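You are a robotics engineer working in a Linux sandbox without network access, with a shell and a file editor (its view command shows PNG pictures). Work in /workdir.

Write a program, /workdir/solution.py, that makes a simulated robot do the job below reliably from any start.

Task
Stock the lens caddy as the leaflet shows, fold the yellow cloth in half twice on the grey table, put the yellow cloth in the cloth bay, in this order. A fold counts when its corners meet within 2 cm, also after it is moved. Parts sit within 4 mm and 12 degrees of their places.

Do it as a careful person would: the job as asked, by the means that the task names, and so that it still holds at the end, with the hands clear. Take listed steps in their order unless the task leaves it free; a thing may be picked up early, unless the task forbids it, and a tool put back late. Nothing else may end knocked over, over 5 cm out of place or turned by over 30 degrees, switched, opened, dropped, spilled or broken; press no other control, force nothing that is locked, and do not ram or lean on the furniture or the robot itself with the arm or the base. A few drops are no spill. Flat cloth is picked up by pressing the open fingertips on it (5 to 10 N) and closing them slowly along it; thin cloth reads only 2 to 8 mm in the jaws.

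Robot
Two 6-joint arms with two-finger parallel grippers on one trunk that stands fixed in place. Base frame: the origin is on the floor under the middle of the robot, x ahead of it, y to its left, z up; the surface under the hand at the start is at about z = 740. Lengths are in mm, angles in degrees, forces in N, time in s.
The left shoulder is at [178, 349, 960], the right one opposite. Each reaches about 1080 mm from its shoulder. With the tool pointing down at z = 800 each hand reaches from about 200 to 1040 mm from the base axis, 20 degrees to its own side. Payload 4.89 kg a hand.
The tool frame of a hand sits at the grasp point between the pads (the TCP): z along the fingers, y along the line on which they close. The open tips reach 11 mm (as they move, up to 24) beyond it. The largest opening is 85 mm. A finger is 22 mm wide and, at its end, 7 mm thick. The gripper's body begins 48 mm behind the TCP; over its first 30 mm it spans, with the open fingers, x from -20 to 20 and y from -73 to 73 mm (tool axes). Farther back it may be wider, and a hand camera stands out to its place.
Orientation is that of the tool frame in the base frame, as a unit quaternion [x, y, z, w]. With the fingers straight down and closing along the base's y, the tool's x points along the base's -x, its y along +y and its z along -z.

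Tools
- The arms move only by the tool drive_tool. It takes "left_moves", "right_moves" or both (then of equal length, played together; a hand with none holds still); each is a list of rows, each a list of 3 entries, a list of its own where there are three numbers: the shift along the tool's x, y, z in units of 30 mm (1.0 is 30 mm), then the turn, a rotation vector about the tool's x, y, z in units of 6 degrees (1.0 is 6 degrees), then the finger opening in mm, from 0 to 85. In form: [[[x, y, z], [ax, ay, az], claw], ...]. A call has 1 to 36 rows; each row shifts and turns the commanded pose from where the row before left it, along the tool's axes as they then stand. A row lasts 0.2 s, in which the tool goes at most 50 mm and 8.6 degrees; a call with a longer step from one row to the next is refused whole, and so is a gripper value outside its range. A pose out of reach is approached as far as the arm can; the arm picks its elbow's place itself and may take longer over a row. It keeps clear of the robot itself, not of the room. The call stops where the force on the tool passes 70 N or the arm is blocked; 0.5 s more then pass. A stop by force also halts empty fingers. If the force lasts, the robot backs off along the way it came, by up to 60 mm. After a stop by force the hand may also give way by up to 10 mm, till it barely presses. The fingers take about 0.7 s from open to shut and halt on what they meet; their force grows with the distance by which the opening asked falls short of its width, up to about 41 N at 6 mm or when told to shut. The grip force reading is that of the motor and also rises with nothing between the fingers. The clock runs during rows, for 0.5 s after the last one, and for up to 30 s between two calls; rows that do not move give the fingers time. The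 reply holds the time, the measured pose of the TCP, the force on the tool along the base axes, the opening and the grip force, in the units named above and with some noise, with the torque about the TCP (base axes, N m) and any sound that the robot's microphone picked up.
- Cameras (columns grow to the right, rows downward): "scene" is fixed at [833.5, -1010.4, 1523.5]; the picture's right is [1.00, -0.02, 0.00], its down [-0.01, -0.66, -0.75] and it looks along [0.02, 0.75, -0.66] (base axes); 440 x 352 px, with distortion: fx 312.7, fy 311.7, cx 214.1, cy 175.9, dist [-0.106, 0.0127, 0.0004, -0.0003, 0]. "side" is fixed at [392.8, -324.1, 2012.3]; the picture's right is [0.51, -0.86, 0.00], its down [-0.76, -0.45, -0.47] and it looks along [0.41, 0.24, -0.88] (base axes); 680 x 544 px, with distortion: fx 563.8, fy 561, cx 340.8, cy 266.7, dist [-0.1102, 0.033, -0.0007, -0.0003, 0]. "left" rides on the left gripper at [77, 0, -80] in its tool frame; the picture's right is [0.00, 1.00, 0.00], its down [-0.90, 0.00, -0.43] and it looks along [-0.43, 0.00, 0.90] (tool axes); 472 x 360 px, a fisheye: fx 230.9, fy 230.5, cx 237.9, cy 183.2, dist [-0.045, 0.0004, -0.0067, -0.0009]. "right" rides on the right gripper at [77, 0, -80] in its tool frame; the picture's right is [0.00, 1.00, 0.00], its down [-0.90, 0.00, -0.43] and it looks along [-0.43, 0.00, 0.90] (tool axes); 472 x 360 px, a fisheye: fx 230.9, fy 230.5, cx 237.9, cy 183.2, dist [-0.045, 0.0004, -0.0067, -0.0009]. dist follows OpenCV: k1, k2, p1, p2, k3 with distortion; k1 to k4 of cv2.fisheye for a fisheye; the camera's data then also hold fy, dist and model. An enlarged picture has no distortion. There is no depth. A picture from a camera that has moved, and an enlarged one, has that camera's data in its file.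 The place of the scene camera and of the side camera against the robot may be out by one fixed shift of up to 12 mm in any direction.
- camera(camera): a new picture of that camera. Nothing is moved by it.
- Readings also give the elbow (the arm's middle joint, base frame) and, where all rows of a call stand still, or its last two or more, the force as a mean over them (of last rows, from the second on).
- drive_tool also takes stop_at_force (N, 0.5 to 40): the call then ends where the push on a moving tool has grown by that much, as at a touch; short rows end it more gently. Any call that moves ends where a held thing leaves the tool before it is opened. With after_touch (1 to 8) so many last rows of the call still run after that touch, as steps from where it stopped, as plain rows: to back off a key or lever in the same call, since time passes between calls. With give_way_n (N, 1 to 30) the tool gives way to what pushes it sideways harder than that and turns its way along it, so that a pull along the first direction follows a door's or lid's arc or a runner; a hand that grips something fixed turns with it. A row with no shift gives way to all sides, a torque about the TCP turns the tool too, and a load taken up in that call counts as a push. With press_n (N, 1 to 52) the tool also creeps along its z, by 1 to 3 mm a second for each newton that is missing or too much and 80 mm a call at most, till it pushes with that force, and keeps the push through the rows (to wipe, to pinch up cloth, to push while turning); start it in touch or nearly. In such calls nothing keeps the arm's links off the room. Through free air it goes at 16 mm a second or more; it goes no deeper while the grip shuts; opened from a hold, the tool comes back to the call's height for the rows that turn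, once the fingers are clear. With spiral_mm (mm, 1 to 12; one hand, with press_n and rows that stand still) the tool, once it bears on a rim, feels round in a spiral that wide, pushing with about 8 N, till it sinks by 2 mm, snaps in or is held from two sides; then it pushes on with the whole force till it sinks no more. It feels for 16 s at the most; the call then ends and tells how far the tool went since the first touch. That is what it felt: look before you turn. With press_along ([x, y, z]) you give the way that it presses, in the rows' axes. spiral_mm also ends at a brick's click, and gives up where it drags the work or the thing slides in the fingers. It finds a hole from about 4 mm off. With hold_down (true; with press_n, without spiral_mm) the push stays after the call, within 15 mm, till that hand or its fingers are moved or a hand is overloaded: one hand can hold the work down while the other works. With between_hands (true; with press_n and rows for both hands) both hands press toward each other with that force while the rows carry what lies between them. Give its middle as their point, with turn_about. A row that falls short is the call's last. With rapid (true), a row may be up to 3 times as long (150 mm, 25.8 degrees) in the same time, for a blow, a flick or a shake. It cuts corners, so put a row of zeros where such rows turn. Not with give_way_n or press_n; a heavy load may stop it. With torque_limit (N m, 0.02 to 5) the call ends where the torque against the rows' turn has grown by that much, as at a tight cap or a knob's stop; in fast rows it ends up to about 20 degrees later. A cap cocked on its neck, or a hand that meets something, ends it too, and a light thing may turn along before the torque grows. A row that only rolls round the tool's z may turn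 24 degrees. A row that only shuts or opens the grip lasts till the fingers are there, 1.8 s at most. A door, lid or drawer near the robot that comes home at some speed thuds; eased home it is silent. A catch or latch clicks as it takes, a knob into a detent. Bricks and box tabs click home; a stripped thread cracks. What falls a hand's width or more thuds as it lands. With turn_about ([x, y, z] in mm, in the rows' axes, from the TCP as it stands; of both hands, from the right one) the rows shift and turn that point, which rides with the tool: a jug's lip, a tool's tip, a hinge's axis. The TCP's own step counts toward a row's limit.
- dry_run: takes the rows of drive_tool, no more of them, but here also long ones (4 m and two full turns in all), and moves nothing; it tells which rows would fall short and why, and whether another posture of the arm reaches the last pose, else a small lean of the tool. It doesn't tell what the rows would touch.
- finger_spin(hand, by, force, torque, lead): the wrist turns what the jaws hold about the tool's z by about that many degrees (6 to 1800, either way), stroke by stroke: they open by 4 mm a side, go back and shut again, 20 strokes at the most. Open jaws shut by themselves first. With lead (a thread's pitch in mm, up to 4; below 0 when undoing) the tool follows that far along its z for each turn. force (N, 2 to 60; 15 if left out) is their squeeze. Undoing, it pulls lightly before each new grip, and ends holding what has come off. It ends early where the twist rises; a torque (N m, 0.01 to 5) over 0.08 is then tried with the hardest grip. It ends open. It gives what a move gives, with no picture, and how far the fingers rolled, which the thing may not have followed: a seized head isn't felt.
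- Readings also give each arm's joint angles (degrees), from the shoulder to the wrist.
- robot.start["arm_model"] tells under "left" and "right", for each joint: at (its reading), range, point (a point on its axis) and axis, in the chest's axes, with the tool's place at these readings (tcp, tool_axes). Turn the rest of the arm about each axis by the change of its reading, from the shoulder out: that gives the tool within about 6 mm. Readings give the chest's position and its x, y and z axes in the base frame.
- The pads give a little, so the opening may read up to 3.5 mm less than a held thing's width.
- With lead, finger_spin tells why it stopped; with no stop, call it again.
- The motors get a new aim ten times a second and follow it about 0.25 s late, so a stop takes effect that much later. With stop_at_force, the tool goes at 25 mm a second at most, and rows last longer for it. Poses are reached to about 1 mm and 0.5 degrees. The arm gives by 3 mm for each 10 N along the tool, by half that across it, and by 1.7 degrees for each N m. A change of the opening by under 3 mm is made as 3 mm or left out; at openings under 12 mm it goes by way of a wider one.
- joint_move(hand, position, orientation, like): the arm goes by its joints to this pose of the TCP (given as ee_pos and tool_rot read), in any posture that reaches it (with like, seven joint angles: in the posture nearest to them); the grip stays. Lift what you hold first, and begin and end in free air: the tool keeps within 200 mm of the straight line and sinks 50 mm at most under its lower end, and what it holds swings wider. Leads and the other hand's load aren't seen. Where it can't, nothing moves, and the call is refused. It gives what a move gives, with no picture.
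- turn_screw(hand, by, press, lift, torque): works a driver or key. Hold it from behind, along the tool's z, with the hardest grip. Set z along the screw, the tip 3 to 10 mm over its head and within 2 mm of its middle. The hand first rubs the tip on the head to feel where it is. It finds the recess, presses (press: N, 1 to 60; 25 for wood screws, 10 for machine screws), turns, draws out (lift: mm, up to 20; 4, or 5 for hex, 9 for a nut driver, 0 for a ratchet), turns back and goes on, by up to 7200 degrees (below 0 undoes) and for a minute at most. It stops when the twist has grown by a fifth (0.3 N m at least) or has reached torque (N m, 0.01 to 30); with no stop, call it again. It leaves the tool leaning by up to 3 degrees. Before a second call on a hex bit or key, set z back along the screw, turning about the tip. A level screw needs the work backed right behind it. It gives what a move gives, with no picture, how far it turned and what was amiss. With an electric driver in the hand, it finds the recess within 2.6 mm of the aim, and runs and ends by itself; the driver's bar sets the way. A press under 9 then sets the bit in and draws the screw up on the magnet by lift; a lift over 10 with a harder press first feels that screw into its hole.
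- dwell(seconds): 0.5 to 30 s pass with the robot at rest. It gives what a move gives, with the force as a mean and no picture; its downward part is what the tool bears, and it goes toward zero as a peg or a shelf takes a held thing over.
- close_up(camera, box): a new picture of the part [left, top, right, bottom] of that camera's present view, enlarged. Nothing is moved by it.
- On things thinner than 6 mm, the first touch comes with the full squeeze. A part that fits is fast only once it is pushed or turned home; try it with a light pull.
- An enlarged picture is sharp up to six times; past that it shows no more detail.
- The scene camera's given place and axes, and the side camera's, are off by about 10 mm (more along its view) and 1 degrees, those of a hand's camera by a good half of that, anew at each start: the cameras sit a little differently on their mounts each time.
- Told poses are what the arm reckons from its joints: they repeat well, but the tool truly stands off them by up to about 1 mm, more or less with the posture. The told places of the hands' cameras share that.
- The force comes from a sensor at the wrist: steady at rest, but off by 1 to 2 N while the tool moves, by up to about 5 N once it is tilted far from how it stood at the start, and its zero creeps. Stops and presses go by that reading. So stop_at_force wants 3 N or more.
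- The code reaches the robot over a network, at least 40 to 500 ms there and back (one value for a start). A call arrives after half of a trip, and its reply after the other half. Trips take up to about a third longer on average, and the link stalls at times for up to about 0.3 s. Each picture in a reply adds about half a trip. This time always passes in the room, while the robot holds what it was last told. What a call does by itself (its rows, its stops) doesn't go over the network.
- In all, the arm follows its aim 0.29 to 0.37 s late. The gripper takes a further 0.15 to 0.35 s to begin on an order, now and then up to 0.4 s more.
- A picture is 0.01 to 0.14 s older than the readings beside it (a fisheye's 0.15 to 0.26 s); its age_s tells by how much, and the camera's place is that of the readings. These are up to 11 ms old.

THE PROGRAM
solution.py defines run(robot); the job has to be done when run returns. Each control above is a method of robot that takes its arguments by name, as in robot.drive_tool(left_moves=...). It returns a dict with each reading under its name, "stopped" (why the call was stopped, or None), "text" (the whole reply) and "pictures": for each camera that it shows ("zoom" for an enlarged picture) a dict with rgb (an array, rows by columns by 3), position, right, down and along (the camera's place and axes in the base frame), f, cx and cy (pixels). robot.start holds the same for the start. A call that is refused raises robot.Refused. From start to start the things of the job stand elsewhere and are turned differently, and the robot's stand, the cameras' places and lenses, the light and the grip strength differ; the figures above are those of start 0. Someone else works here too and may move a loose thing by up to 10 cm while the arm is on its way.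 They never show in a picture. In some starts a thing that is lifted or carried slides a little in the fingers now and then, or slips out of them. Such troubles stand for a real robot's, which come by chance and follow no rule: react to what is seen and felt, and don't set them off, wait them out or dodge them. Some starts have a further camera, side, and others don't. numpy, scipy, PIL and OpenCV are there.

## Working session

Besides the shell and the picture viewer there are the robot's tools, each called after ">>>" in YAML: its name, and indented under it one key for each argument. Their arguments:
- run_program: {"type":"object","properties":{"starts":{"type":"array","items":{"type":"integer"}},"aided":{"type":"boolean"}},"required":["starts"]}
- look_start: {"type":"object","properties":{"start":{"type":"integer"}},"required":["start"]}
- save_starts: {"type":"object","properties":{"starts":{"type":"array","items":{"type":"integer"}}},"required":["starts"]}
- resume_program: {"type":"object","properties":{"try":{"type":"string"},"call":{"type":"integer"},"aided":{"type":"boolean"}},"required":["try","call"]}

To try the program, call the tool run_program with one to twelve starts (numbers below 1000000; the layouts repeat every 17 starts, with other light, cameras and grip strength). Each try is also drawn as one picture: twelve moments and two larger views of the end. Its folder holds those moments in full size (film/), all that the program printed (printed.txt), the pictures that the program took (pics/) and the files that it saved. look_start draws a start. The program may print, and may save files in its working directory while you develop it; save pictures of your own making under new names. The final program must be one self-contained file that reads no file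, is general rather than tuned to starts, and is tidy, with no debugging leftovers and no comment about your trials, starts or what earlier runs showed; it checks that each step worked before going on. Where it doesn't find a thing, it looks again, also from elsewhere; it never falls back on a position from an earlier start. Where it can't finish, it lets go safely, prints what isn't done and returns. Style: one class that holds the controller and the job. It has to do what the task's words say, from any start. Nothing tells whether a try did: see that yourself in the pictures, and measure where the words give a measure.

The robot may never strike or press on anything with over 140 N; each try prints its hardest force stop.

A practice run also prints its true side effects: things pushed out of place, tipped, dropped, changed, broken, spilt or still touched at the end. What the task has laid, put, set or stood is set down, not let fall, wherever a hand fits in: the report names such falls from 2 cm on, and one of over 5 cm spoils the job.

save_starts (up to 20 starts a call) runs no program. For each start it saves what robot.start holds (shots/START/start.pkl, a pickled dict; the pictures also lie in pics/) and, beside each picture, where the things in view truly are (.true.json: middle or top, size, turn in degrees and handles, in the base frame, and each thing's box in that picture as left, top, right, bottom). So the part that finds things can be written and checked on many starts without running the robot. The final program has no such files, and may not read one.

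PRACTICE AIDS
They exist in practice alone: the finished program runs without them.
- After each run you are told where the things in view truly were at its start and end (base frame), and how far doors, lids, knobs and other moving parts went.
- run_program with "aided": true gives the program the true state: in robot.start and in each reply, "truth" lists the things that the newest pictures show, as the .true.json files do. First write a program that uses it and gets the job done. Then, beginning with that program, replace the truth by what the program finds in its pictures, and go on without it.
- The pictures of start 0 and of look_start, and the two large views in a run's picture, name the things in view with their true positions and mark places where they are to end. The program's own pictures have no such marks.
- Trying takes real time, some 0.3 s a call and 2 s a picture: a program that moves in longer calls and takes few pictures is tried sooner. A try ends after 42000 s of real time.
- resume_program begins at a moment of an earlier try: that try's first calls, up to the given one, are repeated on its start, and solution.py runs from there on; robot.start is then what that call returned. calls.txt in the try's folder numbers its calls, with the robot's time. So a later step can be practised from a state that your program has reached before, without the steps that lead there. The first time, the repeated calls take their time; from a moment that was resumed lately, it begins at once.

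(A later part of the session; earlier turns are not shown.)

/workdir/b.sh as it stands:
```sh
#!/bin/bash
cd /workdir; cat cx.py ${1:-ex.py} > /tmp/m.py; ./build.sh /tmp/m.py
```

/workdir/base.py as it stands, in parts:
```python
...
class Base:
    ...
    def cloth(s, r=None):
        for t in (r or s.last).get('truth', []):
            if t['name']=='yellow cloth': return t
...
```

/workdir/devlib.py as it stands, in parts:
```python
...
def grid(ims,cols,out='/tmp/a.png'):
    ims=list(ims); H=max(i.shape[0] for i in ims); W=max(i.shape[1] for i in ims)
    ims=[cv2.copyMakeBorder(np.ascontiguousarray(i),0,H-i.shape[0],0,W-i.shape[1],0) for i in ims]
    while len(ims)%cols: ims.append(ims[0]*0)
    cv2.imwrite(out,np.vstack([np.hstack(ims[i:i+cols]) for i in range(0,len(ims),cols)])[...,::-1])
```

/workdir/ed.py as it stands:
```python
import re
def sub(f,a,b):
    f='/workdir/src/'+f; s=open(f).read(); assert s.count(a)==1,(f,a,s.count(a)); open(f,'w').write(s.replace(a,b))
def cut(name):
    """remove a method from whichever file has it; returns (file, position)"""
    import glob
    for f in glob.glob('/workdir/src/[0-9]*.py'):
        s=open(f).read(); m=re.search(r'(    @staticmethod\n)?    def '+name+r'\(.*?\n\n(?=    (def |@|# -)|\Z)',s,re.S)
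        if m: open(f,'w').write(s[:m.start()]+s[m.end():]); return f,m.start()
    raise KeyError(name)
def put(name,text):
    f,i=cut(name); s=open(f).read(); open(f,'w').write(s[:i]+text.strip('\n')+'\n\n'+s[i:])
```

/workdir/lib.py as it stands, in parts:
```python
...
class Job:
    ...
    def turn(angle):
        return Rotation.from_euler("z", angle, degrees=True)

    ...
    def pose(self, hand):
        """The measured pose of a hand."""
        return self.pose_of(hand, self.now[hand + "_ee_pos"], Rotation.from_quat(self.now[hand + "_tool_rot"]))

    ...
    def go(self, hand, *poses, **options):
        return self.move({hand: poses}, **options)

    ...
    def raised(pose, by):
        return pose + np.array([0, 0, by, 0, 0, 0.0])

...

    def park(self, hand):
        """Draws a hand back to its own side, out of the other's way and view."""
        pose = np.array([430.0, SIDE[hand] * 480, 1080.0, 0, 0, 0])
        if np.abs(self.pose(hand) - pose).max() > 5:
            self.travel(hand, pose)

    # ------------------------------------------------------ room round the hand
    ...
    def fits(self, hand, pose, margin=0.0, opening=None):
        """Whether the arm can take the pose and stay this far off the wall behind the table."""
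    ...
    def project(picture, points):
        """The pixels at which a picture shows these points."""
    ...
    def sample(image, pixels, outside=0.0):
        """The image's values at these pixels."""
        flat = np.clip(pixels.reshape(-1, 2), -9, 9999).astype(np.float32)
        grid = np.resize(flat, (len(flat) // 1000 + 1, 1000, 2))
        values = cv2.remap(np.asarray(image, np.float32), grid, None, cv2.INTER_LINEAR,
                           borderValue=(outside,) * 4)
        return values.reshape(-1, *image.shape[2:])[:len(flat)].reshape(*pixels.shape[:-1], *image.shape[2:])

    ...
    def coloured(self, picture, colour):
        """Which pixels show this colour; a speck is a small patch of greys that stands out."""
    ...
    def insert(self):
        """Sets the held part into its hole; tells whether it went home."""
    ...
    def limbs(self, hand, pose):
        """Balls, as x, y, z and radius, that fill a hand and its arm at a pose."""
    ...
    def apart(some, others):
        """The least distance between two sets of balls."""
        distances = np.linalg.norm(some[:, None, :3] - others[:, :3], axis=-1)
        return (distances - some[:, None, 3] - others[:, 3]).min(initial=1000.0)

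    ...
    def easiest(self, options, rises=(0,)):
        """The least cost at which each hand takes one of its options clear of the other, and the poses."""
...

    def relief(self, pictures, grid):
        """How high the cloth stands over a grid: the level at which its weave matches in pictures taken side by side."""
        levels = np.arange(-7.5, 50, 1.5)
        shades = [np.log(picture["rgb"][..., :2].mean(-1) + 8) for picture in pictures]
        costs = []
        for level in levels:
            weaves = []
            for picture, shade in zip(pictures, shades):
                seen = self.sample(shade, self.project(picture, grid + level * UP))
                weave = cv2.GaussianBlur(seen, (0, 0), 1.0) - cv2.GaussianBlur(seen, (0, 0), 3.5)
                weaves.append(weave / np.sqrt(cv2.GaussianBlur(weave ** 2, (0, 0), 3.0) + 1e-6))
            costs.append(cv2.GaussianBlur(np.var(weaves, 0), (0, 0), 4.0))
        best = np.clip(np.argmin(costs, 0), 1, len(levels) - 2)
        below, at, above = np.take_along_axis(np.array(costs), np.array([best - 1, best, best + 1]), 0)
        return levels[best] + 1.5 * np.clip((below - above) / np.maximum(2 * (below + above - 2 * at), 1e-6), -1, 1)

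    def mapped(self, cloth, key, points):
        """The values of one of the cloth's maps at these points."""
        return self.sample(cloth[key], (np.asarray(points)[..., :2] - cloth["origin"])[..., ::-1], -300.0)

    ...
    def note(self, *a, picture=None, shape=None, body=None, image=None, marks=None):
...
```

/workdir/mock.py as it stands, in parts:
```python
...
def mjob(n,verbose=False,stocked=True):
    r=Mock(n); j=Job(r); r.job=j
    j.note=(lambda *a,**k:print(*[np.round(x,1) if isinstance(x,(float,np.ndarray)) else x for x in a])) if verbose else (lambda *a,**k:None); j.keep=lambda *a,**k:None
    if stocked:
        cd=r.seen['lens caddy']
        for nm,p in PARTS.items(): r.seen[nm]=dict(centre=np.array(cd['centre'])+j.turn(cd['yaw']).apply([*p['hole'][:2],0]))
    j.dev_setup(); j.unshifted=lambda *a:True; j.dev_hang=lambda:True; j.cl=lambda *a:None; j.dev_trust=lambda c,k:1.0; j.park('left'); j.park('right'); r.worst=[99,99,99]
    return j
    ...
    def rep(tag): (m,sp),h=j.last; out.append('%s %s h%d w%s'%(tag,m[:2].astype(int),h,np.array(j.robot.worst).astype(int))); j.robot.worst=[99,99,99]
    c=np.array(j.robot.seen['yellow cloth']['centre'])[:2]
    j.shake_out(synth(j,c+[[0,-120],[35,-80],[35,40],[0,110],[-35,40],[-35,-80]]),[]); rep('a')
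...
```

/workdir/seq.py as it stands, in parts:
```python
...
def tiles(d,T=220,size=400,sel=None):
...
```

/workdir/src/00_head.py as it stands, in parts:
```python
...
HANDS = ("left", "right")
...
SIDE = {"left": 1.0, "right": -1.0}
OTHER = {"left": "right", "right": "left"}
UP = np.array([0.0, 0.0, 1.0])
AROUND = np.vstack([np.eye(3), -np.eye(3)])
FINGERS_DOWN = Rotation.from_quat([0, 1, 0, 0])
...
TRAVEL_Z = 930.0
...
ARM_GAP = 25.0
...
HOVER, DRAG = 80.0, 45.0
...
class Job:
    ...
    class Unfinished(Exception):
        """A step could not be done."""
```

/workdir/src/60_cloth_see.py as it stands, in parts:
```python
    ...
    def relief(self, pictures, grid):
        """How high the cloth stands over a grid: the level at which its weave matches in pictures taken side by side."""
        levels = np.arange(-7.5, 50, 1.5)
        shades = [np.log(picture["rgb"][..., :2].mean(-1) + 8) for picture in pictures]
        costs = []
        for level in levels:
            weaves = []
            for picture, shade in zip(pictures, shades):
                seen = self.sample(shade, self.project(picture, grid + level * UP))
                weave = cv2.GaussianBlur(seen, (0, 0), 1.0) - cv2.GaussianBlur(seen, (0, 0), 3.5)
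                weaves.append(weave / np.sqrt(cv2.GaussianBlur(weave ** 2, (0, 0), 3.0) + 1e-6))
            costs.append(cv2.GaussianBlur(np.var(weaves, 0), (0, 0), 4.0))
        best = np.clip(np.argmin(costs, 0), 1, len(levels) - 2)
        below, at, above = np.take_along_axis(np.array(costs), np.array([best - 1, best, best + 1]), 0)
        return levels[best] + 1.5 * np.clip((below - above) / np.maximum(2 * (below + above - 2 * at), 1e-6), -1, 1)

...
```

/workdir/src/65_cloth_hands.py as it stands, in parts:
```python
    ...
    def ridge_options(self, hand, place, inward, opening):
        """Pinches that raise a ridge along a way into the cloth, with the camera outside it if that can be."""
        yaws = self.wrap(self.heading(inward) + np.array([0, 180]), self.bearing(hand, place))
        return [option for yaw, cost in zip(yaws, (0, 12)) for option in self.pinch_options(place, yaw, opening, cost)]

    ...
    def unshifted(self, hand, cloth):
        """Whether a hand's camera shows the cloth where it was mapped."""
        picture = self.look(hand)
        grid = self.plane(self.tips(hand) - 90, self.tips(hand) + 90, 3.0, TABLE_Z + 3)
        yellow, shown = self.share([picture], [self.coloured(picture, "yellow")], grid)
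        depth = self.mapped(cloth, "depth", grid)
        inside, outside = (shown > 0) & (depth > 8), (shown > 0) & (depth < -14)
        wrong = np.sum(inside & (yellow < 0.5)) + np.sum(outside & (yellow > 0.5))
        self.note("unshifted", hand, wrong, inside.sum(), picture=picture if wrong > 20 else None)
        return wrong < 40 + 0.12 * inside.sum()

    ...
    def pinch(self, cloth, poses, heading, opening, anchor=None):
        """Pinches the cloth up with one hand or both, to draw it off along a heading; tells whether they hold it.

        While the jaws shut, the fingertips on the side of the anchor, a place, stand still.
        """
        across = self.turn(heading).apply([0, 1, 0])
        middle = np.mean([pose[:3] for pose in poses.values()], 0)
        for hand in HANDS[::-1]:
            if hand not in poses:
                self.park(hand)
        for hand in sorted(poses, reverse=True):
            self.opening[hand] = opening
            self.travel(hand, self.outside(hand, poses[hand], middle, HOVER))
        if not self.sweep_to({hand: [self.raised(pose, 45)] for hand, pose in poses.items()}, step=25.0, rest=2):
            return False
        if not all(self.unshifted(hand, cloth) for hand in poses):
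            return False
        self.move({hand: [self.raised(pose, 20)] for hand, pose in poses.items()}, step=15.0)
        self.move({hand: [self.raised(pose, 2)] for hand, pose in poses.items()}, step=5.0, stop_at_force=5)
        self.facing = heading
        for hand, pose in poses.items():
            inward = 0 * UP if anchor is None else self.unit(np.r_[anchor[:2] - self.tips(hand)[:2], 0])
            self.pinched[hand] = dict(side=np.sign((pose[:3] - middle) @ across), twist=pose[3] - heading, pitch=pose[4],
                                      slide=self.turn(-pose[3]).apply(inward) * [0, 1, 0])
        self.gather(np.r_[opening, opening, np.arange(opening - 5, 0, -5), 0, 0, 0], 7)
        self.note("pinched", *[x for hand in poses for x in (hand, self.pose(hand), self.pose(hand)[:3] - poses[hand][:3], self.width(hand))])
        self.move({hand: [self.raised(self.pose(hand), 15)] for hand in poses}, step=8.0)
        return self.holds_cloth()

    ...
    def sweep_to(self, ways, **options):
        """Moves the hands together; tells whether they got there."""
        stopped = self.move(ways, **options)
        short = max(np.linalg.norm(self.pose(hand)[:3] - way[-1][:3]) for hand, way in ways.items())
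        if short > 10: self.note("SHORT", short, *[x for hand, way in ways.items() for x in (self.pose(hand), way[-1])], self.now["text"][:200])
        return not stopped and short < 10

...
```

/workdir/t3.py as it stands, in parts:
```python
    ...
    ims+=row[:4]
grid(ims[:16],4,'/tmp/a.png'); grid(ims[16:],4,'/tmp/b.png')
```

```bash
cd /workdir
python3 - <<'E'
from ed import *
put('travel','''
    def way_to(self, hand, pose, height):
        """Poses that lead up, across above everything on the table and round the other arm to the pose; or None."""
        here, other = self.pose(hand), self.limbs(OTHER[hand], self.pose(OTHER[hand]))
        ends = np.array([here, pose], float)
        gap = min(ARM_GAP, max(5, self.apart(self.limbs(hand, pose), other) - 3), self.apart(self.limbs(hand, here), other) - 3)
        ends[:, 2] = np.maximum(ends[:, 2], height)
        cramped = None
        for attempt in range(200):
            back = 20 * (attempt % 10)
            across = list(ends - [back, 0, 0, 0, 0, 0])
            if attempt >= 10:
                share, *detour = self.chance.random(4)
                across.insert(1, across[0] + share * (ends[1] - ends[0]) + np.r_[[-100, SIDE[hand] * 300, 150], 0, 0, 0] * np.r_[detour, 0, 0, 0])
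            way = [self.raised(here, min(70, ends[0, 2] - here[2])), *across, pose]
            reached = all(self.fits(hand, between, -8) for between in self.passed(across))
            if (reached or back == 180 and cramped is None) and all(
                    self.apart(self.limbs(hand, between), other) > gap for between in self.passed([here, *way])):
                if reached:
                    return way[0 if back else 1:]
                cramped = way
        return cramped

    @staticmethod
    def passed(way):
        """Poses all along a way."""
        return np.vstack([np.linspace(first, second, 2 + int(np.abs(second - first) @ [1, 1, 1, 3, 4, 4] / 45))
                          for first, second in zip(way, way[1:])])

    def travel(self, hand, pose, height=TRAVEL_Z, **options):
        """Takes a hand to a pose over everything on the table, parking the other if that is in the way."""
        way = self.way_to(hand, pose, height)
        if way is None:
            aside = self.way_to(OTHER[hand], HOME[OTHER[hand]], TRAVEL_Z)
            self.note("OTHER IN THE WAY", hand, self.pose(hand), pose, self.pose(OTHER[hand]), aside is not None)
            if aside is not None:
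                self.go(OTHER[hand], *aside)
                way = self.way_to(hand, pose, height)
        if way is None:
            raise self.Unfinished("the arms are in each other's way")
        stopped = self.go(hand, *way, **options)
        if stopped:
            self.go(hand, self.raised(self.pose(hand), 60))
        return stopped

    def stands_at(self, hand, pose):
        return np.abs(self.pose(hand) - pose).max() < 5

    def assemble(self, poses):
        """Takes each hand to its pose, or parks it if it has none; tells whether they are there."""
        for hand in 2 * sorted(HANDS[::-1], key=lambda hand: hand in poses):
            if not self.stands_at(hand, poses.get(hand, HOME[hand])):
                self.travel(hand, poses.get(hand, HOME[hand]))
        return all(self.stands_at(hand, pose) for hand, pose in poses.items())
''')
put('park','''
    def park(self, hand):
        """Draws a hand back to its own side, out of the other's way and view."""
        if not self.stands_at(hand, HOME[hand]):
            self.travel(hand, HOME[hand])
''')
sub('00_head.py','''UP = np.array([0.0, 0.0, 1.0])
''','''HOME = {hand: np.array([430.0, SIDE[hand] * 480, 1080.0, 0, 0, 0]) for hand in HANDS}
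UP = np.array([0.0, 0.0, 1.0])
''')
sub('65_cloth_hands.py','''        for hand in HANDS[::-1]:
            if hand not in poses:
                self.park(hand)
        for hand in sorted(poses, reverse=True):
            self.opening[hand] = opening
            self.travel(hand, self.outside(hand, poses[hand], middle, HOVER))
        if not self.sweep_to({hand: [self.raised(pose, 45)] for hand, pose in poses.items()}, step=25.0, rest=2):
            return False
        if not all(self.unshifted(hand, cloth) for hand in poses):
''','''        self.opening.update({hand: opening for hand in poses})
        if not (self.assemble({hand: self.outside(hand, pose, middle, HOVER) for hand, pose in poses.items()})
                and self.sweep_to({hand: [self.raised(pose, 45)] for hand, pose in poses.items()}, step=25.0, rest=2)
                and all(self.unshifted(hand, cloth) for hand in poses)):
''')
sub('65_cloth_hands.py','''        inside, outside = (shown > 0) & (depth > 8), (shown > 0) & (depth < -14)
''','''        blur = np.percentile(cloth["height"][cloth["depth"] > 5], 95)
        inside, outside = (shown > 0) & (depth > 8 + blur / 2), (shown > 0) & (depth < -12 - 1.5 * blur)
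''')
sub('60_cloth_see.py','''            weaves = []
            for picture, shade in zip(pictures, shades):
                seen = self.sample(shade, self.project(picture, grid + level * UP))
''','''            weaves, hidden = [], 0.0
            for picture, shade in zip(pictures, shades):
                pixels = self.project(picture, grid + level * UP)
                seen, hidden = self.sample(shade, pixels), hidden + 1 - self.sample(picture["open"], pixels)
''')
sub('60_cloth_see.py','np.var(weaves, 0), (0, 0), 4.0)','np.var(weaves, 0) + hidden / 4, (0, 0), 4.0)')
E
./b.sh e13.py; python3 t24.py 4 400 040_start8:1 040_start3:7
cat > t25.py <<'E'
from mock import *
j=mjob(8); j.clutter=np.zeros((0,4)); j.table=np.array([[407,-700],[1091,500.]])
for ang in (0,15,30,45,135,150,165):
  print('line',ang)
  for x in (500,580,660,740,820):
    row=[]
    for y in (-450,-350,-250,-150,-50,50,150):
        line=j.turn(ang).apply([1,0,0])[:2]; P=[np.array([x,y])+44*line,np.array([x,y])-44*line]; best=np.inf
        for order in (P,P[::-1]):
            if (order[0]-order[1])[1]<-30: continue
            o={h:j.ridge_options(h,p,np.array([x,y])-p,60.) for h,p in zip(HANDS,order)}
            best=min(best,j.easiest(o,(0,HOVER,120))[0])
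        row.append('%4.0f'%best)
    print(x,*row)
E
python3 t25.py
```

```text
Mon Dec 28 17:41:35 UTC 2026
line 0
500   34   32    9    9    9    9    9
580  inf   32   10    9    9    9    9
660  inf   32   32   10   14   14   10
740  inf  inf   32   32   34   34   32
820  inf  inf   34  inf  inf  inf  inf
line 15
500  inf   32    6    6    9    9   10
580  inf   32    6    8    9    9   14
660  inf  inf   22    9    9    9   17
740  inf  inf   32   19   10    9   34
820  inf  inf  inf  inf   19   12  inf
line 30
500  inf    6    6    6    6    6    9
580  inf  inf    6    6    6    8    9
660  inf  inf   14    6    6    9    9
740  inf  inf  inf   14    6    9    9
820  inf  inf  inf  inf   14   10    9
line 45
500  inf    6    6    6    6    6    6
580  inf  inf    6    6    6    6    6
660  inf  inf    6    6    6    6    6
740  inf  inf  inf    6    6    6    6
820  inf  inf  inf  inf   14    6    6
line 135
500   32    9    9    6    6    6    6
580   34    9    9    6    6    6    6
660   14    9    9    6    6    6    6
740  inf   10    9    6    6    6    6
820  inf   17   10    6    6   14  inf
line 150
500   32   32    9    9    6    6    6
580   32   32    9    9    8    6    6
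660   34   32    9    9    9    6    6
740  inf   34    9    9    9    6   14
820  inf   34   10    9   10   14  inf
line 165
500   32   32    9   10    9    9    6
580   32   32   17   14    9    9    8
660  inf   32   32   17    9    9    9
740  inf   32   32   34    9   10   19
820  inf  inf   34  inf   12   19  inf
```

View /tmp/a.png

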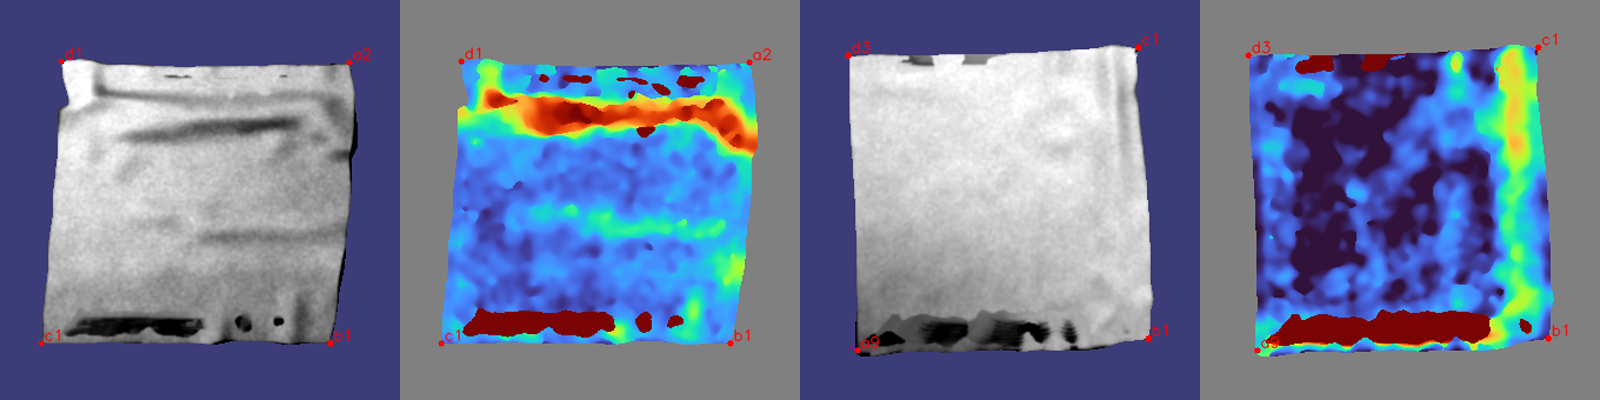

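```bash
cd /workdir && python3 - <<'E'
from ed import *
put('relief','''
    def relief(self, pictures, grid):
        """How high the cloth stands over a grid: the level at which its weave matches in pictures taken side by side."""
        levels = np.arange(-7.5, 50, 1.5)
        layers = [np.dstack([np.log(picture["rgb"][..., :2].mean(-1) + 8), picture["open"] * self.coloured(picture, "yellow")])
                  for picture in pictures]
        costs = []
        for level in levels:
            weaves, missed = [], 0.0
            for picture, layer in zip(pictures, layers):
                shade, yellow = cv2.split(self.sample(layer, self.project(picture, grid + level * UP)))
                weave = ndimage.gaussian_filter(shade, 1.0) - ndimage.gaussian_filter(shade, (1.0, 3.5))
                weaves.append(weave / np.sqrt(cv2.GaussianBlur(weave ** 2, (0, 0), 3.0) + 1e-6))
                missed += (1 - yellow) / len(pictures)
            costs.append(cv2.GaussianBlur(np.var(weaves, 0) + 0.6 * missed, (0, 0), 4.0))
        best = np.clip(np.argmin(costs, 0), 1, len(levels) - 2)
        below, at, above = np.take_along_axis(np.array(costs), np.array([best - 1, best, best + 1]), 0)
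        return levels[best] + 1.5 * np.clip((below - above) / np.maximum(2 * (below + above - 2 * at), 1e-6), -1, 1)
''')
E
./b.sh e13.py; time python3 t24.py 6 320 040_start8:1 040_start3:7 040_start11:6 040_start8:6 040_start3:8 040_start3:9; cat > t26.py <<'E'
from mock import *
ims=[]
for n in range(17):
    j=mjob(n); f=j.free; im=np.where(f>0,np.clip(120+f,0,255),40).astype(np.uint8); im=np.repeat(im[...,None],3,-1)
    c=np.array(j.robot.seen['yellow cloth']['centre'])[:2]; P=lambda p:tuple(int(v) for v in ((np.array(p)-j.table[0]+200)/4)[::-1])
    cv2.circle(im,P(c),20,(255,220,0),2); cv2.line(im,P((0,0)),P((2000,0)),(255,0,0),1)
    im=im[40:-40,40:-40][::-1,::-1].copy(); cv2.putText(im,'%d front %d'%(n,j.table[0][0]),(4,12),0,.45,(0,255,0),1); ims.append(im)
grid(ims,5,'/tmp/b.png')
E
python3 t26.py
```

```text
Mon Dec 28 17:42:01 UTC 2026
real	0m6.965s
user	0m8.188s
sys	0m0.539s
```

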